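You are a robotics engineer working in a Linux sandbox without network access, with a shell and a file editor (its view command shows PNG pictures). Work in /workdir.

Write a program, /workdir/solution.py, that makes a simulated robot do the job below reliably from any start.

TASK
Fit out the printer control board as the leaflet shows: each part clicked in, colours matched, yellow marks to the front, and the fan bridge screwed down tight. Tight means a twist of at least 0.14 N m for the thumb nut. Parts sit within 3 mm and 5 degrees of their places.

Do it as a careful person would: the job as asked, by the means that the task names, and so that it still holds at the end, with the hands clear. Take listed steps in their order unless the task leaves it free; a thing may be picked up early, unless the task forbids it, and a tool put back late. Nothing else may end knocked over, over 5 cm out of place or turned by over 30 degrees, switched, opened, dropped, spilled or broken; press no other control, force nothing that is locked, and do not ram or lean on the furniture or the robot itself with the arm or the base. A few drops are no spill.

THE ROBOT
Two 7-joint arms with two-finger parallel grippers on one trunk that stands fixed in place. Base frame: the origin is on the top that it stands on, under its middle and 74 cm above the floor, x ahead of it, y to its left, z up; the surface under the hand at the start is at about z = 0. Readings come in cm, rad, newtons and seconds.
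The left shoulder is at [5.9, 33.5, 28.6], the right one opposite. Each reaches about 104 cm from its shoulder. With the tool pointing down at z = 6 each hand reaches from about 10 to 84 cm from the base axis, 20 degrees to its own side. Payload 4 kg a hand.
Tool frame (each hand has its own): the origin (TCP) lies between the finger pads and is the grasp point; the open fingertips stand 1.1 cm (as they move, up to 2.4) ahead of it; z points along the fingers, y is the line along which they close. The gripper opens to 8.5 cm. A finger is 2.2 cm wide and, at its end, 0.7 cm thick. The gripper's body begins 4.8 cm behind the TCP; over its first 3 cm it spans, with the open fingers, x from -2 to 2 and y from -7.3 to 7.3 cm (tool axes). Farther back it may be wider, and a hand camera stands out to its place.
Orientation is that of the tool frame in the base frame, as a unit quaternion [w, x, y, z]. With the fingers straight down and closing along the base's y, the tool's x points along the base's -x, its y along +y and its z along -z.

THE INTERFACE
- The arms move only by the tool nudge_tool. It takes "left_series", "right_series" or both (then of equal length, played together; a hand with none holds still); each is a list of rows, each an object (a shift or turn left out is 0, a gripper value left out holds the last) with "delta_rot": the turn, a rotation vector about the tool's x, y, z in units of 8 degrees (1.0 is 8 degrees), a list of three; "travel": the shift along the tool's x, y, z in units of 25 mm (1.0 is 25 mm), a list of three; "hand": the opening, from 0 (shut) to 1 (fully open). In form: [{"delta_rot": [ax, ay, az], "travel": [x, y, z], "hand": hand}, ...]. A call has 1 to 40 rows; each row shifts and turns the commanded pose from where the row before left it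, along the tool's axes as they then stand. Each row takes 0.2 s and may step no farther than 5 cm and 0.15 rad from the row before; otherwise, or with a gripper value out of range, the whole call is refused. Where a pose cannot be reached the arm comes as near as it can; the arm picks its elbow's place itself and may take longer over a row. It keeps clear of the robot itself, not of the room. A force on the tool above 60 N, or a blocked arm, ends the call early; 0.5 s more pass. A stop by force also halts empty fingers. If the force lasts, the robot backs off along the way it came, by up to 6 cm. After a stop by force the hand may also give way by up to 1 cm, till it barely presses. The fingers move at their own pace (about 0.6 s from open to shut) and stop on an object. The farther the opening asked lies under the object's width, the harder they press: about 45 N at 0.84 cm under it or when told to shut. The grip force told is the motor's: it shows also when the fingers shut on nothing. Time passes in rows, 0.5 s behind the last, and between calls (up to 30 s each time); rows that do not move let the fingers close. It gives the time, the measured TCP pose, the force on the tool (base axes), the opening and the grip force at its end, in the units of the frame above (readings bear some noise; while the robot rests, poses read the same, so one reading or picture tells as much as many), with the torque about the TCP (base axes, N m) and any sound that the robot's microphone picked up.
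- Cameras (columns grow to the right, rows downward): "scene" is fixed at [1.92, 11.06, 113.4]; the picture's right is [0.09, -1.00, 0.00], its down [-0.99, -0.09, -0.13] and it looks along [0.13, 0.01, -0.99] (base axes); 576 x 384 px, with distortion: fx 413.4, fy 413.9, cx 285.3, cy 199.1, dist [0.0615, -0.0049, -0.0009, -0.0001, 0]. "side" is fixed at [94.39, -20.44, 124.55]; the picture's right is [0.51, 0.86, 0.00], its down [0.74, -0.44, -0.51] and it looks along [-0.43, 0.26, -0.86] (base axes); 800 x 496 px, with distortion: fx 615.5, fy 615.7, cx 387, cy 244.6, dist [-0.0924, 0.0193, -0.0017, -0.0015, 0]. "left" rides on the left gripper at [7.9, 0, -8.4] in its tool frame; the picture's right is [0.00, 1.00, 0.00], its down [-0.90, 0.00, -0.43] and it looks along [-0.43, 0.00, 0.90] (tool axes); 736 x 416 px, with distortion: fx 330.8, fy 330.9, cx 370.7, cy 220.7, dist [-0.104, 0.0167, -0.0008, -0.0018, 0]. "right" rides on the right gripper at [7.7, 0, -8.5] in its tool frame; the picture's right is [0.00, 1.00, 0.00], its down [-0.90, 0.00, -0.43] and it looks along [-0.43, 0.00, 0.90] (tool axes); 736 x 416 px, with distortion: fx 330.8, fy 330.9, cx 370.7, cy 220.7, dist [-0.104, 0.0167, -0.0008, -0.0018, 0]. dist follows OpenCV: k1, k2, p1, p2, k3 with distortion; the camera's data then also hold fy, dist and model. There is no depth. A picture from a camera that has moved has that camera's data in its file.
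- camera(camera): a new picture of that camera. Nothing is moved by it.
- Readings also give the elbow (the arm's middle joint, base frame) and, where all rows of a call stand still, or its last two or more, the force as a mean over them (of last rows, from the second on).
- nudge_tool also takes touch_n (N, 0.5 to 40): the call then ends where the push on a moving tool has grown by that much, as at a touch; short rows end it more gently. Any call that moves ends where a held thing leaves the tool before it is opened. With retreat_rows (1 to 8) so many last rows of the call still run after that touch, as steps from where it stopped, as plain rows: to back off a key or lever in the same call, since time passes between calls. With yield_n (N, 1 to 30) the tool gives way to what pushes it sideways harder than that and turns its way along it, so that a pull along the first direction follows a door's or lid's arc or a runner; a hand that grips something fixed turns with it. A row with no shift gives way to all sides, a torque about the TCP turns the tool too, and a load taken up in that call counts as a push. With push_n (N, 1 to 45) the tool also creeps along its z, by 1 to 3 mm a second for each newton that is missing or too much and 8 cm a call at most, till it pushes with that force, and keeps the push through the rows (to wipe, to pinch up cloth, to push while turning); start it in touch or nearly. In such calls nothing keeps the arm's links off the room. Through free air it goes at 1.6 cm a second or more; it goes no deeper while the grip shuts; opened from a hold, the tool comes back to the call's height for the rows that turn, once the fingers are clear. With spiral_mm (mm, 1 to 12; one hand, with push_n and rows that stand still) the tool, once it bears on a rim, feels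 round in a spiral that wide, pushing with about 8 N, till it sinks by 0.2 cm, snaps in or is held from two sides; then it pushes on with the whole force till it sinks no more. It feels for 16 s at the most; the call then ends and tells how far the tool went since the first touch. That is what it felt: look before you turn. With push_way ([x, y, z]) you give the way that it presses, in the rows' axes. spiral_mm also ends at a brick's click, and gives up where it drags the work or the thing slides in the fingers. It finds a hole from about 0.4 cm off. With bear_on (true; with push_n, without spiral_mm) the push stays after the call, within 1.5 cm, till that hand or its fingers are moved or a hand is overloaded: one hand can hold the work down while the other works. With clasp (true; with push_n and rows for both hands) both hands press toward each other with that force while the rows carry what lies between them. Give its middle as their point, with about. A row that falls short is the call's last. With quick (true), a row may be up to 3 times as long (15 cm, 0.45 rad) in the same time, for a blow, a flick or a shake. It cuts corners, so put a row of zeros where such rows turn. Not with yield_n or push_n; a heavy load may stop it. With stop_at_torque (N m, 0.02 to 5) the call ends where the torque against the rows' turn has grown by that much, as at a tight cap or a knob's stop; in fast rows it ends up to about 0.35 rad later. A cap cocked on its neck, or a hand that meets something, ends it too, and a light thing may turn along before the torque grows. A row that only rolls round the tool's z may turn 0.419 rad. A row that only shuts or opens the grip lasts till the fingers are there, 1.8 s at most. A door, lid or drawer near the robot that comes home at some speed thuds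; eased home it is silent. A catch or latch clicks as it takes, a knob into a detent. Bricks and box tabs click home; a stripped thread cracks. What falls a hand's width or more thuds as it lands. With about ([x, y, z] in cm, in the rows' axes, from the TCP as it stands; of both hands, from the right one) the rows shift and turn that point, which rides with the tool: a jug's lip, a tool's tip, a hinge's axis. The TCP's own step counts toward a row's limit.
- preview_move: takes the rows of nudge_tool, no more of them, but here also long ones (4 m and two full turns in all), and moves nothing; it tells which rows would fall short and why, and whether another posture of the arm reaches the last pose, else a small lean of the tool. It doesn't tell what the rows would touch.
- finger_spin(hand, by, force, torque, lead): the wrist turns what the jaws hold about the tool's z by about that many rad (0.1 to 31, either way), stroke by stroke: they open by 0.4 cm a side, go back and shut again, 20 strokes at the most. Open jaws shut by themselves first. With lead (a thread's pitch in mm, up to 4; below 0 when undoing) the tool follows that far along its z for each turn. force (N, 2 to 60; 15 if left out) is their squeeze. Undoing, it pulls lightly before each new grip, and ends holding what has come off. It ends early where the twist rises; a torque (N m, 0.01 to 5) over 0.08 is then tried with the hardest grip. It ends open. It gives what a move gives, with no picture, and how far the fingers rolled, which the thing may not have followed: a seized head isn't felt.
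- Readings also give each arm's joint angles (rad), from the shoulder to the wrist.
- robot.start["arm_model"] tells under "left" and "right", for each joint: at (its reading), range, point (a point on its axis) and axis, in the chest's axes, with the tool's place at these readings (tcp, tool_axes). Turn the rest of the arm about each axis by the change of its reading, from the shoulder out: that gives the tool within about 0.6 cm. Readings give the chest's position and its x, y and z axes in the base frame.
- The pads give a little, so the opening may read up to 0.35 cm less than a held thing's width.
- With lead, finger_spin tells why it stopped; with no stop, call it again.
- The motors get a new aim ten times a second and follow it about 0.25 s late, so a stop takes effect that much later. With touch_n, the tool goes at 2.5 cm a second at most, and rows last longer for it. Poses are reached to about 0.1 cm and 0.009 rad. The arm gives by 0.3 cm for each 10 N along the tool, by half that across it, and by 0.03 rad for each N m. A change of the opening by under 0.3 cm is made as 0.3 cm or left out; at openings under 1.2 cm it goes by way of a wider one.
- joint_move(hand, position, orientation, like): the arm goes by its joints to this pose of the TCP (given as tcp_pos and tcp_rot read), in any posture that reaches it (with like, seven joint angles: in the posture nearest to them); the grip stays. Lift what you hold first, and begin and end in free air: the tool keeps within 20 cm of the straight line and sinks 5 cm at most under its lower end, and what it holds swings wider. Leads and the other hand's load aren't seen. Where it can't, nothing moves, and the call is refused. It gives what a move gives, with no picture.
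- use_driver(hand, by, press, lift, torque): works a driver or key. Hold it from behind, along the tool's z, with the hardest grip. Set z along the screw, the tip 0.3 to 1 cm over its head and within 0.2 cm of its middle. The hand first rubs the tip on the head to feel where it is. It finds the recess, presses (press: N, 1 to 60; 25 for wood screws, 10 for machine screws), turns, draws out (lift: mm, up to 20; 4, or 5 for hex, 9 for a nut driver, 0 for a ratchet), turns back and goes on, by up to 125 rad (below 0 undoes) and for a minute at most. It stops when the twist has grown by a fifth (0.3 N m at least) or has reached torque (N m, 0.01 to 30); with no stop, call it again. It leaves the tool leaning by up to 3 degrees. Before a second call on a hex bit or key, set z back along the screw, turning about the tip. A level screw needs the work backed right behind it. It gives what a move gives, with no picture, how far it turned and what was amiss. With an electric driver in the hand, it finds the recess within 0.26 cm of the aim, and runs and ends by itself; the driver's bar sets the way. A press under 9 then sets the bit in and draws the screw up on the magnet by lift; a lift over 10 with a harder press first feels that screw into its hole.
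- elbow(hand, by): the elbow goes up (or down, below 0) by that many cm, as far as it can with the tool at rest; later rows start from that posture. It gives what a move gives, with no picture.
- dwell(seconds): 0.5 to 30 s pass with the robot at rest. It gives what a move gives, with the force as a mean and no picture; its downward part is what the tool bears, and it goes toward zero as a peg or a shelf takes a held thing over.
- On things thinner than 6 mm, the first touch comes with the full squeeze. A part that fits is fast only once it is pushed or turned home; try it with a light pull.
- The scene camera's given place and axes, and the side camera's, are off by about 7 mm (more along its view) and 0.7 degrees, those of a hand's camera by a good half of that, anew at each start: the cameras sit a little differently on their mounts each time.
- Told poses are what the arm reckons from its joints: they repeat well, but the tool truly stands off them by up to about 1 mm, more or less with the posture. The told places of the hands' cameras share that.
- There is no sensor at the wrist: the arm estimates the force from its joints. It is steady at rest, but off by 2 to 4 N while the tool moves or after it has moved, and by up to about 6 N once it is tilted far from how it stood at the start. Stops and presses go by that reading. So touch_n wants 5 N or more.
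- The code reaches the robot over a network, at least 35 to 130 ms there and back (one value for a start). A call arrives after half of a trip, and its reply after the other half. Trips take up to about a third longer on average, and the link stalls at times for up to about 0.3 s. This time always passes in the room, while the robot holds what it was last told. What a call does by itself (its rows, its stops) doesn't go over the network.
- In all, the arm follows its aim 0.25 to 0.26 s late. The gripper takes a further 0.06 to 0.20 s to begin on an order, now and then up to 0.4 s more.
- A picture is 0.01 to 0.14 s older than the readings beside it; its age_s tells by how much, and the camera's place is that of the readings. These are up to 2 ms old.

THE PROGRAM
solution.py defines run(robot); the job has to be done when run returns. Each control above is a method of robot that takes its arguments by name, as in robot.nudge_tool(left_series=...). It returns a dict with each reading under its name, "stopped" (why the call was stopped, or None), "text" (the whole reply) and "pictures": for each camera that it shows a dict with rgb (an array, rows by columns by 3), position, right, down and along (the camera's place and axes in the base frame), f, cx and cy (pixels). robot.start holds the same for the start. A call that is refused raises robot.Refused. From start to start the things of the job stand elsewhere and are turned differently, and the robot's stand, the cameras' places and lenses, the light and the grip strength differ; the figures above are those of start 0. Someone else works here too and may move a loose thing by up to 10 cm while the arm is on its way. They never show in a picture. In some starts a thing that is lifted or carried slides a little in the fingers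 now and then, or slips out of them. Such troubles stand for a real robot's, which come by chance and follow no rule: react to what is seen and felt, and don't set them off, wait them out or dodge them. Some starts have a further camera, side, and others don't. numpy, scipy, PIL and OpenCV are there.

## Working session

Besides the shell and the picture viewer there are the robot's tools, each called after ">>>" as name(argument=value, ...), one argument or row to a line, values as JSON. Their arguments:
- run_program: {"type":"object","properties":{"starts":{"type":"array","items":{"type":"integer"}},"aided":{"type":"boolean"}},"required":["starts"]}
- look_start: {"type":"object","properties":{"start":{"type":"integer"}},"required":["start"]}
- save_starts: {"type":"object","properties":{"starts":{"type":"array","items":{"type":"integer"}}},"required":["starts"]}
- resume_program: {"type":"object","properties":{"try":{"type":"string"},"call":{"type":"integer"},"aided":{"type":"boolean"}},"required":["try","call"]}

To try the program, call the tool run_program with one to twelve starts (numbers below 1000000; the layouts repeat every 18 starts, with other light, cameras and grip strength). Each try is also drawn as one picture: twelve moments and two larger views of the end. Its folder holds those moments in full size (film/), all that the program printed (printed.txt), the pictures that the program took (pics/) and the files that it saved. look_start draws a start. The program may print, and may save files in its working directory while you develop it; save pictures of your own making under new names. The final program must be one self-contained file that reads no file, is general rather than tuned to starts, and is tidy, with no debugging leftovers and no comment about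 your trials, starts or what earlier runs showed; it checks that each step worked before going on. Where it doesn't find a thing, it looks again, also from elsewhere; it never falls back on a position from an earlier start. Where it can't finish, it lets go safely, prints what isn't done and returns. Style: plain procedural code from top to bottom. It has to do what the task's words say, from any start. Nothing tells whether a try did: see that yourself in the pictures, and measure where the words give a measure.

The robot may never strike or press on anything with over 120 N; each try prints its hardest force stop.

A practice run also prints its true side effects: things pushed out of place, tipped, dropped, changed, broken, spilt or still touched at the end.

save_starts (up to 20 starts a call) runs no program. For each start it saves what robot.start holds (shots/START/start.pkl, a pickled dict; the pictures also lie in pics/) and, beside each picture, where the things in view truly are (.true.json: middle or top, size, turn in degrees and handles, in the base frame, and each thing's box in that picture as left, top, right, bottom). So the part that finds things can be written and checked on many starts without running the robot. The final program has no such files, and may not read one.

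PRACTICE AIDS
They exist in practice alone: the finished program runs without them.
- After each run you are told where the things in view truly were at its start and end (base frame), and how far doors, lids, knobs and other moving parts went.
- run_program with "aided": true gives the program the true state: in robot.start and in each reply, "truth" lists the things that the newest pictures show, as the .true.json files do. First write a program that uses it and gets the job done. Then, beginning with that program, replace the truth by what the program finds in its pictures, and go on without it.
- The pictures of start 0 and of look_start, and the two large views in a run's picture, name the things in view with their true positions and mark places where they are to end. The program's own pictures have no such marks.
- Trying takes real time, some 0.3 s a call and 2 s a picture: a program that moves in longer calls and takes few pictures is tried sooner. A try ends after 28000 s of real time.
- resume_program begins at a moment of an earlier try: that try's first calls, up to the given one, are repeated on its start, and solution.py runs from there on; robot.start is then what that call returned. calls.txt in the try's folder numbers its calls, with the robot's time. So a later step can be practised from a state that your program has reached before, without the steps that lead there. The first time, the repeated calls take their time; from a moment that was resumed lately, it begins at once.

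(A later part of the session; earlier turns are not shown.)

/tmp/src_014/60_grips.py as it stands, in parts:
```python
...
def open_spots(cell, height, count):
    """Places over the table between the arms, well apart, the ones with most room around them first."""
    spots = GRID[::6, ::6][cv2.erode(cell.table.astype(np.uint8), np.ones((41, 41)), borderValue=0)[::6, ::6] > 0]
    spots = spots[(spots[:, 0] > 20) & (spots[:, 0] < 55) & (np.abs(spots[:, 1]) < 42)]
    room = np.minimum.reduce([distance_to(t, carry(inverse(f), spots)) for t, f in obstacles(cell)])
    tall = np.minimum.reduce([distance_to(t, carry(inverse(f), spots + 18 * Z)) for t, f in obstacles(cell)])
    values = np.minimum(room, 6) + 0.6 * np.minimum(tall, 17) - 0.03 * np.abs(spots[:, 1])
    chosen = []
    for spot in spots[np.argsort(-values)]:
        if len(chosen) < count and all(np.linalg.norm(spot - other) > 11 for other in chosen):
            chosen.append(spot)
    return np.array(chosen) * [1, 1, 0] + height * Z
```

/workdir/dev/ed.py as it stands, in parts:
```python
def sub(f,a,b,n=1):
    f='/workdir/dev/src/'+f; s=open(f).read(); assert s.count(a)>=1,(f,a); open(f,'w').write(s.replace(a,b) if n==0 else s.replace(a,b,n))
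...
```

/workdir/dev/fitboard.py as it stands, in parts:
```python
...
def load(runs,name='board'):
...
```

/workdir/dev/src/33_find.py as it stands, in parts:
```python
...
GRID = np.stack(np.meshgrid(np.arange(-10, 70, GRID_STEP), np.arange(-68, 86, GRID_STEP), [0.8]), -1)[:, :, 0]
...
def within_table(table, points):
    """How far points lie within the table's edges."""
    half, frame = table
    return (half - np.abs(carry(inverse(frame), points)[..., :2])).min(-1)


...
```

```bash
cd /workdir/dev; cat src/35_scene.py src/21_models.py src/22_parts.py src/34_locate.py; cat lib.py t_util.py t_full.py
```

```text
HALF_TURN = np.arange(0, 180, 4) * DEG


def best_level_fit(thing, frames, views, known, lean=pose()):
    """Refine guesses for a thing that stands level by its edges. Gives the best and how well its edges agree."""
    fits = [(None, 0.0)]
    for frame in frames:
        showing = best_views(views, frame[:3, 3], known, 6)
        frame, matches = fit_edges(thing, frame @ lean, showing, (7, 4, 2, 2), 0.4,
                                   FLAT * [1, 1, 0, 0, 0, 0.1] + 1e-5, np.eye(3), known)
        fits.append((frame @ inverse(lean), edge_agreement(matches, frame)))
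    return max(fits, key=lambda fit: fit[1])


def find_board(views, evidence_map):
    """The board's pose to about a centimetre, or None."""
    found = [(100, None)]
    for frame in stamp(layer(evidence_map, "board"), BOARD, "board", HALF_TURN, 3):
        frame = shift(z=BOARD_HEIGHT) @ frame
        score = scorer(BOARD, best_views(views, frame[:3, 3], [], 4), frame[:3, 3], 18, [])
        frames, values = climb(score, np.array([frame, half_turned(frame)]), np.zeros(3), FLAT * [1, 1, 0, 0, 0, 0.05], 2)
        found.append((values[0], frames[0]))
    log("board", [round(f[0]) for f in found])  #DBG
    return max(found, key=lambda f: f[0])[1]


def find_leaflet(views, evidence_map, board):
    """The pose of the leaflet's foot, which stands behind the board and faces it."""
    front = shape([box("vague", 0, 4, 0, 0.5, 42, 8), box("open", 0, 14, 0, 0.5, 48, 12)])
    behind = np.abs(carry(inverse(board), GRID) - 25 * Y).max(2) < 40
    angles = np.arctan2(board[1, 0], board[0, 0]) + np.arange(-12, 13, 1.5) * DEG
    frames = stamp(np.clip(layer(evidence_map, "vague"), -1, 1) * behind, front, "vague", angles, 2)
    return best_level_fit(LEAFLET, [f @ shift(x) for f in frames for x in (-0.8, 0, 0.8)], views, [], LEAFLET_LEAN)


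def locate_bridge(thing, views, evidence_map, known):
    """The best fit of the fan bridge, which may lie askew on something, or None."""
    middle, fits = middle_of(thing), []
    for frame in stamp(layer(evidence_map, "teal"), thing, "teal", HALF_TURN, 1):
        views = best_views(views, carry(frame, middle), known, 5)
        closeups = [evidence(view, carry(frame, middle), 13, known) for view in views]
        starts = np.array([frame @ pose(turn(a * X), z * Z) for a in (-0.4, 0, 0.4) for z in (0.2, 1.4)])
        frames = climb(lambda f: region_score(thing, f, closeups)[0], starts, middle, [0.5] * 3 + [0.1, 0.1, 0.05], 3)[0]
        fits += [judge(thing, *fit_edges(thing, f, views, (5, 3, 2, 2), 0.25, known=known), closeups) for f in frames]
    return max(fits, key=lambda fit: fit.value, default=None)


def leftover(thing, frame, views, known):
    """The area close around a fitted part, in its own usual area, that neither it nor the known things explain."""
    centre, radius = carry(frame, middle_of(thing)), np.linalg.norm(np.subtract(*bounds(thing))) / 2 + 0.9
    areas = [np.clip(evidence(v, centre, radius, known + [(thing, frame)]).gain[:, VAGUE] - 0.5, 0, 1).mean() for v in views]
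    return np.median(areas) * 4 * radius ** 2 / surface_of(thing)[2].sum(1).mean()


def worth(thing, fit, views, known):
    """How convincing a fit is as a whole; the real part gets about 2 or more."""
    return fit.amount * (0.3 + fit.edges) * max(0.0, 1 - leftover(thing, fit.frame, views, known))


def find_parts(parts, views, evidence_map, known):
    """Give each of the small parts the best fitting place at which none of the others fits better."""
    found = []
    for thing in {id(p.thing): p.thing for p in parts}.values():
        main = PAINT_NAMES[thing.paint[0]]
        plain = main in ("white", "navy", "black")
        level = np.maximum(layer(evidence_map, main, "black" if plain else main), 0)
        level = cv2.GaussianBlur(level, (0, 0), 1.2) - 1.3 * cv2.GaussianBlur(level, (0, 0), 4)
        for cell in tops_of(level, 1.5, 12 if plain else 5):
            showing = best_views(views, GRID[cell], known, 3)
            guesses, closeups = search_part(thing, showing, GRID[cell], 0.8, known) if showing else ([], [])
            if guesses and judge(thing, guesses[0], [], closeups).colours > 0.5 and \
                    leftover(thing, guesses[0], showing, known) < 1.2:
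                fit = polish(thing, guesses[0], showing, closeups, known)
                doubts = sum(np.linalg.norm(carry(fit.frame, middle_of(thing)) - place) < 1.5
                             for part in parts if part.thing is thing for place in part.ruled_out)
                found.append((worth(thing, fit, showing, known) * 0.6 ** doubts, thing, fit.frame))
    for value, thing, frame in sorted(found, key=lambda f: -f[0]):
        waiting = [p for p in parts if p.thing is thing and p.frame is None]
        taken = any(np.linalg.norm(centre_of(p) - carry(frame, middle_of(thing))) < 1.1
                    for p in parts if p.frame is not None)
        log("   candidate", [p.name for p in parts if p.thing is thing][0], value, carry(frame, middle_of(thing)), "" if waiting and not taken else "spare") if value > 1.5 and not taken else None  #DBG
        if waiting and not taken and value > 1.5:
            waiting[0].frame = frame


def centre_of(part):
    return carry(part.frame, middle_of(part.thing))


def find_clutter(views, evidence_map, known):
    """Whatever else stands on the table, as columns as high as no view sees the table through them."""
    foreign = layer(evidence_map, "vague") > 0.5
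    for thing, frame in known:
        foreign[foreign] = distance_to(thing, carry(inverse(frame), GRID[foreign])) > 1.2
    heights = np.zeros(foreign.shape, np.float32)
    if foreign.any():
        columns = GRID[foreign][:, None] + np.outer(np.arange(0, 28, 1.5), Z)
        solid = np.ones(columns.shape[:2], bool)
        for view in views:
            pixel, depth = project(view, columns)
            odds = paint_odds(sample(view.image, pixel) * view.gain)
            solid &= ~(in_picture(view, pixel, depth, 1) & (odds[..., WOOD] > 2 * odds[..., VAGUE]))
        heights[foreign] = 1.5 * solid.cumprod(1).sum(1)
    heights *= cv2.morphologyEx(np.sign(heights), cv2.MORPH_OPEN, np.ones((3, 3)))
    heights, places = cv2.dilate(heights, np.ones((3, 3)))[1::3, 1::3], GRID[1::3, 1::3]
    count, labels = cv2.connectedComponents((heights > 0).astype(np.uint8))
    return [(shape([box("vague", x, y, 0, height + 0.8, 1.5, 1.5)
                    for (x, y, _), height in zip(places[labels == k], heights[labels == k])]), pose())
            for k in range(1, count)]


BOARD_HEIGHT = 1.6
SOCKET_TOP = 0.82
STUD_TOP = 4.75
DRIVER_PLACES = {"purple": -5.7, "red": -1.9, "blue": 1.9, "white": 5.7}


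def board_shape():
    solids = [box("board", 0, 0, -0.16, 0, 21, 13), box("vague", 0, 0, -0.95, -0.16, 20, 12),
              box("grey", 0, 0, -BOARD_HEIGHT, -0.95, 23, 14.6), box("vague", 0, 0, -BOARD_HEIGHT, -0.952, 27.4, 2.4),
              box("yellow", -1.4, -5.95, 0, 0.004, 4.6, 0.8),
              box("vague", 3.4, -4.8, 0, 1.0, 2.3, 1.06), box("vague", 7.8, -4.8, 0, 1.002, 1.52, 0.8),
              box("orange", 7.8, -4.8, 0, 1.0, 1.78, 1.06)]
    for colour, x in DRIVER_PLACES.items():
        solids += [box("black", x + side * 0.64, 3.8, 0, SOCKET_TOP, 0.48, 2.27) for side in (-1, 1)]
        solids += [box("white" if colour == "white" else "vague", x, 1.9, 0, 0.004, 2.0, 1.1),
                   rod("black", x, 5.8, 0, 0.71, 0.55), rod("white", x, 5.8, 0.71, 0.72, 0.55)]
    for side in (-1, 1):
        solids += [box("black", -1.4 + side * 0.762, -2.2, 0, SOCKET_TOP, 0.49, 4.03),
                   box("black", 3.0 + side * 0.505, -0.8, 0, SOCKET_TOP, 0.56, 1.48),
                   box("black", -7.2, -2.6 + side * 1.8, 0, SOCKET_TOP, 2.0, 0.65),
                   box("vague", -9.2, -2.6 + side * 1.8, 0, 0.004, 2.0, 1.1),
                   rod("vague", side * 9.2, 3.8, 0, STUD_TOP, 0.5), rod("vague", side * 12.7, 0, -0.95, -0.65, 0.95)]
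    solids += [box("black", x, y, 0, 0.1, width, depth) for x, y, width, depth in (
        (-4.4, 0.2, 0.6, 0.5), (-4.4, -2.2, 0.8, 1.4), (6.2, 0.4, 1.0, 0.4), (7.8, -1.2, 1.2, 1.2))]
    return shape(solids)


def holder_shape():
    solids = [box("white", 0, 0, 0, 0.58, 19, 10)] + [rod("white", x, 2.6, 0.58, 1.8, 0.5) for x in (-7.15, -2.38)]
    for x, width, depth, height in ((-7.15, 2.2, 0.82, 1.25), (-2.38, 2.2, 0.82, 1.25),
                                    (2.4, 2.58, 1.36, 1.46), (7.12, 2.0, 1.36, 1.46)):
        solids += [box("white", x, -2.6, 0.58, height, width, depth),
                   box("grey", x, -2.6, 0.58, height + 0.003, width - 0.42, depth - 0.42)]
    return shape(solids)


BOARD, HOLDER = board_shape(), holder_shape()
TABLE = shape([box("wood", 0, 0, -5, 0, 900, 900)])
REST = shape([box("pale", 0, 0, 0, 0.4, 13, 1.1)] + [box("pale", x, 0, 0, 1.38, 1, 5.2) for x in (-7, 7)])
LEAFLET = shape([box("paper", 0, 0.2, 0, 29, 42, 0.4)])
LEAFLET_FOOT = shape([box("paper", 0, 9.65, 0, 0.5, 42, 19.3)] +
                     [box("paper", 0, 10.5 + 0.3 * z, z, z + 4, 34, 15 - 0.6 * z) for z in (0, 4, 8, 12)])
LEAFLET_LEAN = pose(turn(-29.4 * DEG * X), (0, 0, 0.6))


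def driver_shape(paint):
    solids = [box(paint, 0, 0, 0.25, 0.41, 1.52, 2.04), box(paint, 0, 0.25, 0.41, 1.7, 0.92, 1.2),
              box("yellow", 0, -0.84, 0.41, 0.43, 1.0, 0.3)]
    for x in (-0.635, 0.635):
        solids += [box("black", x, 0, 0, 0.25, 0.25, 2.04), box("pins", x, 0, -0.6, 0, 0.07, 1.85)]
    if paint == "white":
        solids.append(box("vague", 0, 0, 0.245, 0.25, 1.02, 1.9))
    return shape(solids)


def relay_shape():
    return shape([box("black", 0, 0, 0, 1.6, 1.58, 1.99), box("yellow", 0, -0.78, 1.6, 1.62, 1.4, 0.3),
                  box("vague", 0, 0.15, 1.6, 1.61, 1.3, 1.0)] +
                 [box("metal", x, 0, -0.63, 0, 0.06, 1.0) for x in (-0.505, 0.505)])


def processor_shape():
    solids = [box("navy", 0, 0, 0.25, 0.41, 1.8, 4.4), box("yellow", 0, -2.0, 0.41, 0.43, 1.2, 0.3)]
    for y, top, width, depth in ((0.6, 0.68, 1.18, 1.53), (1.92, 0.68, 0.7, 0.65)):
        solids += [box("navy", 0, y, 0.41, top - 0.01, width, depth), box("metal", 0, y, top - 0.01, top, width, depth)]
    for x in (-0.762, 0.762):
        solids += [box("black", x, 0, 0, 0.25, 0.25, 3.81), box("pins", x, 0, -0.62, 0, 0.07, 3.63),
                   box("vague", x, 0, 0.41, 0.45, 0.16, 3.7)]
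    return shape(solids)


def fuse_shape(paint):
    return shape([box(paint, 0, 0, 0, 1.12, 1.85, 0.38), box(paint, 0, 0, 1.12, 1.3, 1.91, 0.51)] +
                 [box("metal", x, 0, -0.64, 0, 0.5, 0.07) for x in (-0.46, 0.46)])


def terminal_shape(paint, width):
    return shape([box(paint, 0, 0, 0, 1.39, width, 1.4), box(paint, 0, 0, -0.81, 0, width - 0.18, 0.6),
                  box("yellow", 0, -0.52, 1.39, 1.41, width - 0.2, 0.27),
                  box("vague", 0, 0.1, 1.39, 1.4, width - 0.25, 0.35)])


def spacer_shape():
    return shape([rod("orange", 0, 0, 0, 3.4, 1.3), rod("hole", 0, 0, -0.003, 3.403, 0.65)])


def nut_shape():
    return shape([rod("brass", 0, 0, 0.4, 1.3, 2.15), rod("brass", 0, 0, 0, 0.4, 1.16),
                  rod("hole", 0, 0, -0.003, 1.303, 0.63)])


def bridge_shape():
    solids = [box("teal", 0, 0, 0, 0.4, 20.6, 4.4)]
    for side in (-1, 1):
        solids += [box("black", side * 3.8, 0, 0.4, 1.4, 4, 4), rod("white", side * 3.8, 0, 1.4, 1.41, 1.3),
                   rod("hole", side * 9.2, 0, -0.003, 0.403, 0.74)]
    return shape(solids)


def middle_of(thing):
    return np.mean(bounds(thing), 0)


def turn_onto(a, b):
    """The least turn that takes one direction onto another."""
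    axis = np.cross(a, b)
    if np.linalg.norm(axis) < 1e-6:
        axis = 1e-9 * np.cross(a, np.eye(3)[np.abs(a).argmin()])
    return turn(unit(axis) * np.arccos(np.clip(a @ b, -1, 1)))


def resting_ways(thing):
    """The directions in the thing's frame that may point down when it rests on a level top."""
    if "ways" not in thing.cache:
        hull = ConvexHull(corners_of(thing))
        ways = []
        for normal in hull.equations[:, :3]:
            face = hull.simplices[hull.equations[:, :3] @ normal > 0.9999]
            plane = turn_onto(normal, Z)[:2].T
            outline = cv2.convexHull((hull.points[face.ravel()] @ plane).astype(np.float32))
            if cv2.pointPolygonTest(outline, tuple(middle_of(thing) @ plane), True) > 0.02 and \
                    all(normal @ way < 0.999 for way in ways):
                ways.append(normal)
        thing.cache["ways"] = np.array(ways)
    return thing.cache["ways"]


def corners_of(thing):
    square = np.array(list(itertools.product((-1, 1), repeat=3)))
    circle = np.array([(np.cos(a), np.sin(a), z) for a in np.arange(24) * np.pi / 12 for z in (-1, 1)])
    return np.concatenate([middle + half * (circle if is_round else square)
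                           for middle, half, is_round in zip(thing.middle, thing.half, thing.round)
                           if half[2] > 0.03])


def distinct(thing, frames, count):
    """The first few of the poses that differ from each other."""
    kept = []
    for frame in frames:
        if len(kept) < count and not any(is_like(thing, frame, other, 0.5, 0.45) for other in kept):
            kept.append(frame)
    return kept


def is_like(thing, a, b, distance, angle):
    """Whether two poses put a thing in the same place, a ring's turn about its axis aside."""
    along = abs(a[:3, 2] @ b[:3, 2]) if is_reversible(thing) else a[:3, 2] @ b[:3, 2]
    apart = np.arccos(np.clip(along, -1, 1)) if is_ring(thing) else angle_between(a[:3, :3], b[:3, :3])
    return apart < angle and np.linalg.norm(carry(a, middle_of(thing)) - carry(b, middle_of(thing))) < distance


def search_part(thing, views, centre, slack, known):
    """A few likely poses of a small thing near a point, by its colours alone, with their scores."""
    middle = middle_of(thing)
    radius = np.linalg.norm(bounds(thing)[1] - middle)
    closeups = [evidence(view, centre, radius + 1.5 * slack + 0.5, known) for view in views]
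    corners = corners_of(thing).astype(np.float32)

    def score(frames):
        sunk = np.maximum(-(frames[:, 2, :3].astype(np.float32) @ corners.T).min(1) - frames[:, 2, 3] - 0.1, 0)
        return region_score(thing, frames, closeups)[0] - 10 * sunk ** 2 * len(views)

    downs = np.array([-Z, Z, X, unit(X - Z)]) if is_ring(thing) else np.r_[np.eye(3), -np.eye(3)]
    rots = (yaws(14)[:, None] @ np.array([turn_onto(down, -Z) for down in downs])).reshape(-1, 3, 3)
    frames, values = climb(score, pose(rots, centre - rots @ middle), middle,
                           [0.6 * slack, 0.6 * slack, 0.4, 0.3, 0.3, 0.3], 8, 9, 10)
    return distinct(thing, frames[values > values[0] - 0.2 * abs(values[0]) - 0.1], 3), closeups


def settled(thing, frame, known):
    """The pose close by in which the thing rests on the level top under it, or None."""
    ways, middle = resting_ways(thing) @ frame[:3, :3].T, middle_of(thing)
    rot = turn_onto(ways[ways[:, 2].argmin()], -Z) @ frame[:3, :3]
    level = pose(rot, carry(frame, middle) - rot @ middle)
    above = carry(frame, middle) + 0.5 * Z
    top = above[2] - paint_along(TABLE, pose(), above, -Z[None], known)[0][0]
    drop = carry(level, corners_of(thing))[:, 2].min() - top
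    return shift(z=-drop) @ level if abs(drop) < 0.6 else None


def judge(thing, frame, matches, closeups):
    """How well a pose fits: its colours, for each unit of the area that the thing usually shows, and its edges."""
    usual = surface_of(thing)[2].sum(1).mean() * sum(c.weight * c.share for c in closeups)
    colours, edges = region_score(thing, frame[None], closeups)[0][0] / (usual + 1e-6), edge_agreement(matches, frame)
    return Record(frame=frame, matches=matches, colours=colours, edges=edges, value=colours + 1.5 * edges,
                  amount=colours * surface_of(thing)[2].sum(1).mean())


def edge_step(thing):
    return np.linalg.norm(np.subtract(*bounds(thing))) / 45 + 0.04


def polish(thing, frame, views, closeups, known):
    """The better of the free and the resting fit from a pose; a thing only stays askew where it leans on another."""
    step = edge_step(thing)
    free = judge(thing, *fit_edges(thing, frame, views, (4, 2, 2), step, known=known), closeups)
    level = settled(thing, free.frame, known)
    if level is None:
        return free
    resting = judge(thing, *fit_edges(thing, level, views, (4, 2, 2), step, FLAT * 0.5 + 1e-5, np.eye(3), known), closeups)
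    leans = room_clearance(known, carry(free.frame, hull_points(thing))[None], np.zeros(len(hull_points(thing))), False)
    resting.value += 0.2 if leans[0] < 0.3 else 0.8
    return max(free, resting, key=lambda fit: fit.value)


def half_turned(frame):
    return frame @ pose(turn(np.pi * Z))


def end_for_end(thing, frame):
    """The pose that is most easily taken for the given one."""
    return frame @ pose(turn(np.pi * X), 2 * middle_of(thing)) if is_ring(thing) else half_turned(frame)


def locate_part(thing, views, centre, slack, known, earlier):
    """The best fit of a small thing near a point, where it had an earlier pose."""
    guesses, closeups = search_part(thing, views, centre, slack, known)
    best = max((polish(thing, guess, views, closeups, known) for guess in guesses + [earlier]), key=lambda fit: fit.value)
    return max(best, polish(thing, end_for_end(thing, best.frame), views, closeups, known), key=lambda fit: fit.value)
import sys,pickle,time,json,glob,os
sys.path.insert(0,'/workdir/dev')
from build import source
open('/tmp/_src.py','w').write(source())
exec(compile(source(),'/tmp/_src.py','exec'))
from mont import mont
np.set_printoptions(precision=3,suppress=True,linewidth=170)
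def Rq(q): return Rotation.from_quat([q[1],q[2],q[3],q[0]]).as_matrix()
def bgr(im): return np.ascontiguousarray((im if im.dtype==np.uint8 else (np.clip(im,0,1)*255).astype(np.uint8))[:,:,::-1])
def overlay(view,thing,frame,size=None,out=400,step=0.06,color=(255,0,255),gamma=.8):
    cam=camera_pose(view); eye=cam[:3,3]
    s,pl,_=edge_points(thing,carry(inverse(frame),eye),step)
    P=carry(frame,thing.middle[s]+thing.half[s]*pl)
    vis=paint_along(thing,frame,eye,unit(P-eye),view.hiders)[0]>np.linalg.norm(P-eye,axis=1)-.03
    px,d=project(view,P); ok=in_picture(view,px,d,-20); px,vis=(px[ok],vis[ok]) if ok.any() else (px,vis)
    c=(px.min(0)+px.max(0))/2; w=size or (px.max(0)-px.min(0)).max()*1.35+10
    k=out/w; M=np.array([[-k,0,out/2+k*c[0]],[0,-k,out/2+k*c[1]]])
    im=cv2.warpAffine(bgr((view.image/255.)**gamma),M,(out,out),flags=cv2.INTER_CUBIC)
    for u in px[vis]@M[:,:2].T+M[:,2]:
        if 0<=u[0]<out-1 and 0<=u[1]<out-1: im[int(round(u[1])),int(round(u[0]))]=color
    return im
def load_dump(path):
    out=[]
    with open(path if path.endswith('.pkl') else path+'/dump.pkl','rb') as f:
        while True:
            try: out.append(pickle.load(f))
            except EOFError: break
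    return out
def unpack(d,mounts=None):
    v=Record(**d)
    if not hasattr(v,'gain'):
        v.gain=table_gain(v.image,table_gain(v.image,np.ones(3)/255,.2),.09)
    v.hiders=[(Record(**t),f) for t,f in v.hiders]
    if mounts is not None: v.mount=mounts[v.hand]
    return v
def rundir(s,n='008'): return '/workdir/runs/%s_start%d'%(n,s)
def crop(v,p,size,out=260):
    px,d=project(v,np.array([p],float)); c=px[0]; k=out/(330.8/d[0]*size); M=np.array([[-k,0,out/2+k*c[0]],[0,-k,out/2+k*c[1]]])
    return cv2.warpAffine(bgr(v.image),M,(out,out),flags=cv2.INTER_CUBIC)
def log(*a): print(' '.join(np.array2string(x, precision=3, suppress_small=True, max_line_width=200) if isinstance(x, np.ndarray) else ('%.2f' % x if isinstance(x, (float, np.floating)) else str(x)) for x in a))
def dump(*a): pass
def load_views(s,n='008',mounts=None):
    hands=[Record(name=h,mount=np.zeros(6) if mounts is None else mounts[k].copy()) for k,h in enumerate(('left','right'))]
    V=[unpack(d,{h.name:h.mount for h in hands}) for nm,c,d in load_dump(rundir(s,n)) if nm=='view']
    if not hasattr(V[0],'tool'):
        for h in hands:
            d=np.array([inverse(v.read)@v.told for v in V if v.hand==h.name]); h.camera=pose(Rotation.from_matrix(d[:,:3,:3]).mean().as_matrix(),np.median(d[:,:3,3],0))
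            for v in V:
                if v.hand==h.name: v.tool=v.told@inverse(h.camera); v.hiders=[(finger_shape(v.gap),v.tool)]
    return hands,V
def yaw_of(F): return np.arctan2(F[1,0],F[0,0])/DEG
def kind_shape(n):
    w=n.split()
    if 'driver' in n: return driver_shape(w[0])
    if 'relay' in n: return relay_shape()
    if 'processor' in n: return processor_shape()
    if 'fuse' in n: return fuse_shape(w[0])
    if 'terminal' in n: return terminal_shape(w[0],2.03 if w[0]=='green' else 1.51)
    if 'spacer' in n: return spacer_shape()
    if 'nut' in n: return nut_shape()
    if 'fan' in n: return bridge_shape()
def tilt_of(F): return np.arccos(np.clip(F[2,2],-1,1))/DEG

def ortho(v,F,x,y,z,res=.04):
    g=np.stack(np.meshgrid(np.arange(*x,res),np.arange(y[1],y[0],-res),[z]),-1)[:,:,0]
    return bgr(sample(v.image,project(v,carry(F,g))[0]).astype(np.uint8))

def load_run(s,n,name='studied'):
    cell=load_cell(None,rundir(s,n)+'/%s.pkl'%name)
    V=[unpack(d,{h.name:h.mount for h in cell.hands}) for nm,c,d in load_dump(rundir(s,n)) if nm=='view']
    return cell,V
def show_map(M,on): return np.stack([np.clip(128+60*layer(M,'pale'),0,255),np.clip(80+60*layer(M,'vague'),0,255),on*90],-1).astype(np.uint8)[::-1,::-1].transpose(1,0,2).copy()
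def get_fits(n,s):
    F=[Record(**o) for o in pickle.load(open('/tmp/fits/%s_%d.pkl'%(n,s),'rb'))]
    parts={p.name:p for p in make_parts()}
    for f in F: f.views=[unpack(v) for v in f.views]; f.thing=parts[f.name].thing
    return F
def near_t(F,t): return min(F,key=lambda f:abs(f.t-t))
def patch(cell):
    for p,q in zip(cell.parts,make_parts()):
        for k,v in vars(q).items():
            if k in ('thing','turns') or not hasattr(p,k): setattr(p,k,v)
    if not hasattr(cell,'clicks'): cell.clicks=0
def nut_truth(cell,hand):
    take_view(cell,hand)
    return [(t['centre'],t['yaw'],t['tilt']) for t in cell.truth if 'nut' in t['name'] and t['centre'][2]>4]
def run(robot):
    cell=make_cell(robot); study_table(cell); save_cell(cell,'studied')
    for part in cell.parts:
        try: ok=fit_part(cell,part)
        except Exception:
            import traceback; log('CRASH',traceback.format_exc()); ok=False
        if not ok:
            log('GAVE UP',part.name)
            for h in cell.hands:
                if h.held is not None: set_down(cell,h)
            if on_studs(part) and 'nut' not in part.name: break
        save_cell(cell,'after_%d'%cell.parts.index(part))
    stand_clear(cell)
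    log('END',[p.name for p in cell.parts if not p.fitted]); print('undone',[p.name for p in cell.parts if not p.fitted])
```

```bash
cd /workdir/dev; cat src/19_table.py; cat src/33_find.py; cat ed.py; cat lg.sh; cat summ.py; cat endtruth.py
```

```text
# ---------------------------------------------------------------- what things look like

# Each paint in four tones from shade to glare: red, green, blue and its two spreads in hue (per cent).
PAINTS = {
    "wood": ((98, 74, 45, 3, 6), (130, 101, 65, 3, 5), (174, 140, 95, 3, 3), (197, 168, 120, 3, 3)),
    "black": ((2, 1, 1, 16, 6), (12, 10, 8, 16, 16), (31, 27, 25, 10, 15), (72, 66, 61, 9, 21)),
    "white": ((94, 89, 80, 5, 5), (140, 137, 128, 5, 5), (208, 211, 207, 5, 5), (230, 238, 239, 5, 5)),
    "metal": ((75, 72, 68, 7, 10), (113, 113, 112, 5, 5), (186, 186, 184, 5, 5), (247, 262, 277, 5, 5)),
    "grey": ((49, 47, 44, 5, 5), (62, 62, 60, 5, 5), (83, 84, 85, 5, 5), (119, 119, 119, 5, 5)),
    "board": ((4, 41, 11, 15, 7), (10, 58, 22, 17, 7), (32, 77, 41, 14, 7), (164, 188, 174, 6, 5)),
    "yellow": ((76, 49, 8, 8, 31), (117, 86, 24, 5, 26), (222, 198, 70, 5, 11), (248, 224, 92, 5, 6)),
    "brass": ((73, 40, 3, 9, 28), (104, 71, 15, 9, 22), (177, 135, 43, 5, 10), (261, 242, 112, 5, 11)),
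    "red": ((41, 3, 2, 21, 11), (83, 16, 12, 34, 16), (145, 41, 39, 19, 7), (202, 104, 101, 15, 7)),
    "blue": ((5, 8, 30, 18, 19), (18, 28, 63, 31, 27), (45, 68, 131, 15, 12), (92, 111, 172, 6, 7)),
    "purple": ((14, 4, 16, 13, 20), (37, 17, 47, 11, 29), (77, 49, 110, 8, 17), (117, 93, 140, 5, 9)),
    "green": ((9, 32, 4, 36, 18), (21, 63, 22, 33, 9), (49, 119, 56, 11, 6), (71, 142, 78, 7, 5)),
    "orange": ((80, 23, 3, 9, 15), (116, 43, 9, 6, 13), (169, 80, 33, 5, 15), (215, 124, 67, 5, 6)),
    "teal": ((27, 82, 81, 23, 5), (34, 99, 99, 18, 5), (50, 120, 118, 10, 5), (68, 138, 136, 7, 5)),
    "navy": ((11, 11, 17, 9, 14), (19, 20, 28, 5, 15), (38, 37, 45, 6, 12), (79, 78, 85, 5, 20)),
    "pale": ((72, 49, 21, 3, 6), (111, 87, 54, 3, 6), (185, 159, 111, 3, 3), (211, 189, 139, 3, 3)),
    "paper": ((71, 68, 56, 8, 6), (112, 105, 92, 6, 5), (175, 164, 148, 5, 5), (194, 189, 178, 5, 5)),
    "hole": ((6, 0, 0, 19, 5), (17, 3, 1, 33, 11), (41, 9, 1, 37, 25), (63, 55, 51, 17, 20)),
    "pins": ((29, 13, 2, 15, 17), (56, 36, 13, 6, 25), (118, 88, 42, 5, 18), (218, 190, 107, 5, 9)),
}


# ---------------------------------------------------------------- finding things

GRID_STEP = 0.5
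GRID = np.stack(np.meshgrid(np.arange(-10, 70, GRID_STEP), np.arange(-68, 86, GRID_STEP), [0.8]), -1)[:, :, 0]
FLAT = np.array([1, 1, 0, 0, 0, 1])


def gain_over(view, pixel, paint):
    """How much better each paint explains the pixels than the paints that are expected there."""
    odds = paint_odds(sample(view.image, pixel) * view.gain).reshape(len(paint), -1)
    expected = 0.8 * odds[np.arange(len(odds)), paint] + 0.2 * odds[:, VAGUE]
    return np.clip(np.log(0.95 * odds + 0.05 * odds[:, VAGUE:VAGUE + 1]) - np.log(expected)[:, None], -3, 3)


def table_map(views, known):
    """The mean evidence for each paint over a grid just above the table.

    Pale wood hardly differs from the table in colour, so its evidence is that of a light ridge."""
    total, count = 0, 0.7
    for view in views:
        eye = camera_pose(view)[:3, 3]
        pixel, depth = project(view, GRID)
        seen = in_picture(view, pixel, depth, 1).ravel()
        away = (GRID - eye).reshape(-1, 3)
        reach, paint = np.zeros(len(away)), np.full(len(away), VAGUE)
        reach[seen], paint[seen], _ = paint_along(TABLE, pose(), eye, unit(away[seen]), view.hiders + known)
        weight = ((reach > np.linalg.norm(away, axis=1) - 2) * unit(away)[:, 2] ** 2).astype(np.float32)
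        gain = np.maximum(gain_over(view, pixel, paint), -1)
        light = np.log(sample(view.image, pixel).sum(2) + 20)
        wooden = cv2.erode(((gain[:, VAGUE] < 0.5) & (paint == WOOD)).reshape(light.shape) * 1.0, np.ones((5, 5)))
        gain[:, PALE] = (wooden * np.clip(20 * (light - cv2.GaussianBlur(light, (0, 0), 1.6)), -2, 2)).ravel()
        total, count = total + weight[:, None] * gain, count + weight[:, None]
    return (total / count).reshape(GRID.shape[:2] + (-1,))


def table_outline(evidence_map):
    """Half the length and width of the table's top, and its pose."""
    wood = cv2.erode((evidence_map[..., VAGUE] < -0.3).astype(np.uint8), np.ones((3, 3)))
    outline = max(cv2.findContours(wood, cv2.RETR_EXTERNAL, cv2.CHAIN_APPROX_SIMPLE)[0], key=cv2.contourArea)
    middle, size, angle = cv2.minAreaRect((GRID[0, 0, :2] + GRID_STEP * outline).astype(np.float32))
    return np.array(size) / 2, pose(turn(angle * DEG * Z), (*middle, 0))


def within_table(table, points):
    """How far points lie within the table's edges."""
    half, frame = table
    return (half - np.abs(carry(inverse(frame), points)[..., :2])).min(-1)


def beyond_table(table):
    """A flat border that stands for whatever is seen past the table's edges."""
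    (x, y), frame = table
    return shape([box("vague", side * (x + 49), 0, -1, 0.01, 100, 2 * y + 200) for side in (-1, 1)] +
                 [box("vague", 0, side * (y + 49), -1, 0.012, 2 * x, 100) for side in (-1, 1)]), frame


def tops_of(level, apart, count):
    """The cells of the highest local maxima of a map."""
    window = np.ones((2 * int(apart / GRID_STEP) + 1,) * 2)
    rows, columns = np.nonzero((level == cv2.dilate(level, window)) & (level > 0.1))
    return sorted(zip(rows, columns), key=lambda cell: -level[cell])[:count]


def stamp(level, thing, paint, angles, count):
    """The level poses in which the thing's paint, seen from above, best matches a map."""
    size = int(np.linalg.norm(np.abs(bounds(thing)).max(0)[:2]) / GRID_STEP) + 4
    line = np.arange(-size, size + 1) * GRID_STEP
    above = np.stack(np.meshgrid(line, line, [50.0]), -1).reshape(-1, 3)
    scores = []
    for angle in angles:
        solid = cast(thing, above @ turn(angle * Z), np.tile(-Z, (len(above), 1)))[1].reshape(len(line), -1)
        around = cv2.dilate((solid >= 0) * 1.0, np.ones((5, 5))) * (solid < 0)
        kernel = (solid >= 0) * (thing.paint[solid] == PAINT_NAMES.index(paint)) - 0.7 * around
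        scores.append(cv2.filter2D(level.astype(np.float32), -1, kernel, borderType=cv2.BORDER_CONSTANT))
    scores = np.array(scores)
    return [pose(turn(angles[scores[:, row, column].argmax()] * Z), GRID[row, column] * [1, 1, 0])
            for row, column in tops_of(scores.max(0), 6, count)]


def layer(evidence_map, *paints):
    return evidence_map[..., [PAINT_NAMES.index(p) for p in paints]].max(2).astype(np.float32)


def best_views(views, point, known, count):
    """The views that show a point best."""
    worth = []
    for view in views:
        eye = camera_pose(view)[:3, 3]
        points = point + np.array([[0, 0, 0], [1, 1, 0], [1, -1, 0], [-1, 1, 0], [-1, -1, 0]]) * 0.8
        reach = paint_along(TABLE, pose(), eye, unit(points - eye), view.hiders + known)[0]
        distance = np.linalg.norm(point - eye)
        worth.append((in_picture(view, *project(view, points), 4) & (reach > distance - 3.5)).mean() ** 2 / distance)
    return [views[k] for k in np.argsort(worth)[::-1][:count] if worth[k] > 0.1 * max(worth)]


def yaws(count, full=2 * np.pi):
    return turn(np.arange(count)[:, None] * full / count * Z)


def scorer(thing, views, centre, radius, known):
    closeups = [evidence(view, centre, radius, known) for view in views]
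    return lambda frames: region_score(thing, frames, closeups)[0]


def match_board(view, frame, slack):
    """The board's edges matched in one view, whose camera may be off by the slack; None if they don't fit."""
    score = scorer(BOARD, [view], frame[:3, 3], 16, [])
    frame = climb(score, frame[None].copy(), np.zeros(3), FLAT * slack * [1, 1, 0, 0, 0, 0.03], 1, 6, 5)[0][0]
    frame, matches = fit_edges(BOARD, frame, [view], (5, 4, 3, 2), 0.3, (1, 1, 1, 0.02, 0.02, 0.05))
    if matches and len(matches[0].weight) > 150 and edge_agreement(matches, frame) > 0.35:
        return matches[0]
    return None


def match_fingers(view):
    """The fingers' edges matched in a view, from the best of several first guesses."""
    fingers, bare = view.hiders[0][0], Record(**{**vars(view), "hiders": []})
    score = scorer(fingers, [bare], view.tool[:3, 3], 8, [])
    frame = climb(score, view.tool[None].copy(), np.zeros(3), [0.4, 0.4, 0.4, 0, 0, 0], 1, 6, 5)[0][0]
    ray = unit(frame[:3, 3] - view.told[:3, 3])
    fits = [fit_edges(fingers, pose(at=by * ray) @ frame, [bare], (9, 6, 4, 3, 2), 0.15, (1, 1, 1, 0.01, 0.01, 0.01))
            for by in (-0.4, 0.4, 1.2)]
    frame, matches = max(fits, key=lambda fit: edge_agreement(fit[1], fit[0]))
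    return matches[0] if edge_agreement(matches, frame) > 0.4 else None


def calibrate(hands, views, board):
    """Correct the hand cameras' mounts from the fingers and the board; gives the board's pose."""
    showing = [v for v in views if in_picture(v, *project(v, board[:3, 3]), 0)]
    on_board = [m for m in (match_board(v, board, 0.7) for v in showing) if m]
    on_fingers = [m for m in map(match_fingers, views[::2]) if m]
    names = [hand.name for hand in hands]

    def errors(value):
        frame = board @ twist(value[12:])
        return np.concatenate([
            edge_errors(m, frame if k < len(on_board) else m.view.tool,
                        m.view.told @ twist(value[6 * names.index(m.view.hand):][:6]))
            for k, m in enumerate(on_board + on_fingers)])

    value = np.r_[hands[0].mount, hands[1].mount, np.zeros(6)]
    spread = np.r_[np.tile([0.5, 0.5, 0.5, 0.01, 0.01, 0.01], 2), 2, 2, 0.004, 1e-5, 1e-5, 0.1]
    weight = 0.2 * np.concatenate([m.weight for m in on_board + on_fingers])
    for scale in (10, 3, 1.2):
        value = solve(errors, weight, value, spread, scale)
    hands[0].mount[:], hands[1].mount[:] = value[:6], value[6:12]
    log("calibrate", len(on_board), len(showing), len(on_fingers), value, [round(float(np.median(np.abs(edge_errors(m, board @ twist(value[12:]), camera_pose(m.view))))), 1) for m in on_board], [round(float(np.median(np.abs(edge_errors(m, m.view.tool, camera_pose(m.view))))), 1) for m in on_fingers])  #DBG
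    return board @ twist(value[12:])
def sub(f,a,b,n=1):
    f='/workdir/dev/src/'+f; s=open(f).read(); assert s.count(a)>=1,(f,a); open(f,'w').write(s.replace(a,b) if n==0 else s.replace(a,b,n))
def between(f,start,end,new):
    f='/workdir/dev/src/'+f; s=open(f).read(); i=s.index(start); j=s.index(end,i+1) if end else len(s); open(f,'w').write(s[:i]+new+s[j:])
#!/bin/bash
# lg.sh run_dir [from-pattern] [n]
sed -n "/${2:-saved studied}/,\$p" /workdir/runs/$1/log.txt | grep -v "push clock\|saved\|seat room" | sed "s/; the commanded pose[^'\"]*//; s/stopped in row [0-9]* ([a-z]* hand): //; s/the \(left\|right\) tool went since the first touch/went/; s/  */ /g; s/|[ 0-9]*\]/]/" | cut -c1-${W:-170} | head -${3:-80}
import sys,re,glob
for d in sorted(glob.glob('/workdir/runs/%s_start*'%sys.argv[1])):
    L=open(d+'/log.txt').read().splitlines()
    out=[];cur=None
    for l in L:
        m=re.match(r'\[ *(\d+)\|',l)
        if '====' in l:
            cur=dict(n=''.join(w[:3] for w in l.split('==== ')[1].split()[:2]),t=int(m.group(1)),ev=''); out.append(cur)
        elif cur:
            if m: cur['e']=int(m.group(1))
            for k,c in (('looked','l'),('NO PICK','N'),('  grip ','g'),('offered','o'),('sunk to','i'),('pressed','P'),('set down','D'),('SLIPPED','!'),('search ','S'),('GAVE UP','X'),('CRASH','C'),('touched','t'),('above 60','F'),('no route','r')):
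                if k in l: cur['ev']+=c
    print(d.split('start')[-1],'study',out[0]['t'] if out else None,' '.join('%s:%s'%(c['n'],c['ev']) for c in out if c['ev'] not in ('lgogi','lgi','lgig')), L[-1])
import sys,glob,pickle
for d in sorted(glob.glob('/workdir/runs/%s_start*'%sys.argv[1])):
    f=open(d+'/dump.pkl','rb'); T={}
    while True:
        try: n,t,o=pickle.load(f)
        except EOFError: break
        if n=='view' and o.get('truth'):
            for x in o['truth']:
                if 'nut' not in x['name'] and 'spacer' not in x['name']: T[x['name']]=x
    print(d.split('start')[-1],' '.join('%s %.1f/%d'%(k[:7],x['centre'][2],x['tilt']) for k,x in T.items() if 2.2<x['centre'][2]<7))
```

```bash
cd /workdir/dev; python3 - <<'E'
from ed import *
sub('60_grips.py','''    spots = GRID[::6, ::6][cv2.erode(cell.table.astype(np.uint8), np.ones((41, 41)), borderValue=0)[::6, ::6] > 0]
    spots = spots[(spots[:, 0] > 20) & (spots[:, 0] < 55) & (np.abs(spots[:, 1]) < 42)]
''','''    spots = GRID[::6, ::6].reshape(-1, 3)
    apart = np.array([np.linalg.norm((spots - hand.points[0])[:, :2], axis=1) for hand in cell.hands])
    spots = spots[(within_table(cell.table, spots) > 10) & (apart.min(0) > 26) & (apart.max(0) < 72) & (spots[:, 0] > 20)]
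''')
E
python3 - <<'E'
import pickle
TR=pickle.load(open('/workdir/dev/truth.pkl','rb'))
print(type(TR), len(TR)); 
for t in TR[4]: print(t if isinstance(t,str) else {k:v for k,v in t.items() if k!='box'})
E
ls /workdir/dev /workdir/runs | head -120
```

```text
<class 'dict'> 18
{'name': 'orange spacer', 'centre': [41.0, -23.0, 1.7], 'size': [1.3, 1.3, 3.4], 'yaw': -71.0, 'tilt': 0, 'foot_top_z': [0.0, 3.4]}
{'name': 'orange spacer', 'centre': [26.8, -9.9, 2.3], 'size': [1.3, 1.3, 3.4], 'yaw': 105.0, 'tilt': 0, 'foot_top_z': [0.6, 4.0]}
{'name': 'fan bridge', 'centre': [40.3, -6.6, 2.1], 'size': [20.6, 4.4, 1.4], 'yaw': -80.0, 'tilt': 0, 'foot_top_z': [1.4, 2.8]}
{'name': 'purple stepper driver', 'centre': [14.5, 28.9, 0.7], 'size': [1.5, 2.0, 2.3], 'yaw': -88.0, 'tilt': 103, 'foot_top_z': [-0.3, 1.7]}
{'name': 'red stepper driver', 'centre': [19.3, 46.5, 0.7], 'size': [1.5, 2.0, 2.3], 'yaw': 111.0, 'tilt': 103, 'foot_top_z': [-0.3, 1.7]}
{'name': 'blue stepper driver', 'centre': [25.6, 31.9, 0.7], 'size': [1.5, 2.0, 2.3], 'yaw': -141.0, 'tilt': 103, 'foot_top_z': [-0.3, 1.7]}
{'name': 'white stepper driver', 'centre': [15.8, 17.9, 0.7], 'size': [1.5, 2.0, 2.3], 'yaw': -81.0, 'tilt': 103, 'foot_top_z': [-0.3, 1.7]}
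{'name': 'processor module', 'centre': [22.3, 38.6, 0.7], 'size': [1.8, 4.5, 1.3], 'yaw': -124.0, 'tilt': 0, 'foot_top_z': [0.0, 1.3]}
{'name': 'black relay', 'centre': [40.7, 25.7, 0.8], 'size': [1.6, 2.0, 2.2], 'yaw': 39.0, 'tilt': 90, 'foot_top_z': [0.0, 1.6]}
{'name': 'red fuse', 'centre': [18.9, 13.9, 0.2], 'size': [1.9, 0.5, 2.0], 'yaw': 100.0, 'tilt': 87, 'foot_top_z': [-0.1, 0.5]}
{'name': 'blue fuse', 'centre': [43.2, 9.1, 0.2], 'size': [1.9, 0.5, 2.0], 'yaw': -8.0, 'tilt': 87, 'foot_top_z': [-0.1, 0.5]}
{'name': 'green terminal block', 'centre': [42.2, 16.4, 0.7], 'size': [2.0, 1.4, 2.2], 'yaw': -125.0, 'tilt': 90, 'foot_top_z': [0.0, 1.4]}
{'name': 'orange terminal block', 'centre': [31.3, -1.7, 1.3], 'size': [1.5, 1.4, 2.2], 'yaw': 23.0, 'tilt': 90, 'foot_top_z': [0.6, 2.0]}
{'name': 'thumb nut', 'centre': [15.1, -21.7, 0.7], 'size': [2.2, 2.2, 1.3], 'yaw': -16.0, 'tilt': 0, 'foot_top_z': [0.0, 1.3]}
{'name': 'thumb nut', 'centre': [14.8, -3.2, 0.7], 'size': [2.2, 2.2, 1.3], 'yaw': -80.0, 'tilt': 0, 'foot_top_z': [0.0, 1.3]}
{'name': 'bridge rest', 'centre': [40.3, -6.6, 0.7], 'size': [15.0, 5.2, 1.4], 'yaw': -80.0, 'tilt': 0, 'foot_top_z': [0.0, 1.4]}
{'name': 'leaflet', 'centre': [56.3, 10.4, 13.3], 'size': [42.0, 19.3, 26.5], 'yaw': -88.0, 'tilt': 0, 'foot_top_z': [0.0, 26.5]}
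{'name': 'white parts holder', 'centre': [27.8, -7.6, 0.9], 'size': [19.0, 10.0, 1.8], 'yaw': -85.0, 'tilt': 0, 'foot_top_z': [0.0, 1.8]}
/workdir/dev:
boot.pkl
boot.py
boot0.pkl
build.py
cal.pkl
cal1.py
cal2.py
cal_all.py
cam0.py
cands.pkl
colours.pkl
colours.py
ed.py
endtruth.py
errs.py
errs2.py
fitboard.py
fitboard2.py
fitdims.py
fitfinger.py
fitfinger2.py
fitfurn.py
fits.py
furn.pkl
inh.py
inh2.py
inh3.py
kin_test.py
lg.sh
lib.py
mkfits.py
mont.py
nut1.py
nut2.py
plan1.py
q.py
scene1.py
scene2.py
sfm.py
show.py
show11.py
slides.py
src
summ.py
t_body.py
t_collect.py
t_full.py
t_motion.py
t_nut.py
t_part.py
t_press.py
t_probe.py
t_settle.py
t_study.py
t_util.py
tones.py
truth.pkl

/workdir/runs:
002_start0
003_start0
005_start0
005_start18
006_start0
008_start36
008_start37
008_start38
008_start39
008_start40
008_start41
008_start42
008_start43
008_start44
008_start45
008_start46
008_start47
009_start41
010_start48
010_start49
010_start50
010_start51
010_start52
010_start53
010_start54
011_start54
012_start54
012_start55
012_start68
012_start72
012_start74
013_start54
014_start90
014_start91
014_start92
014_start93
014_start94
014_start95
014_start96
014_start97
014_start98
015_start91
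016_start96
```

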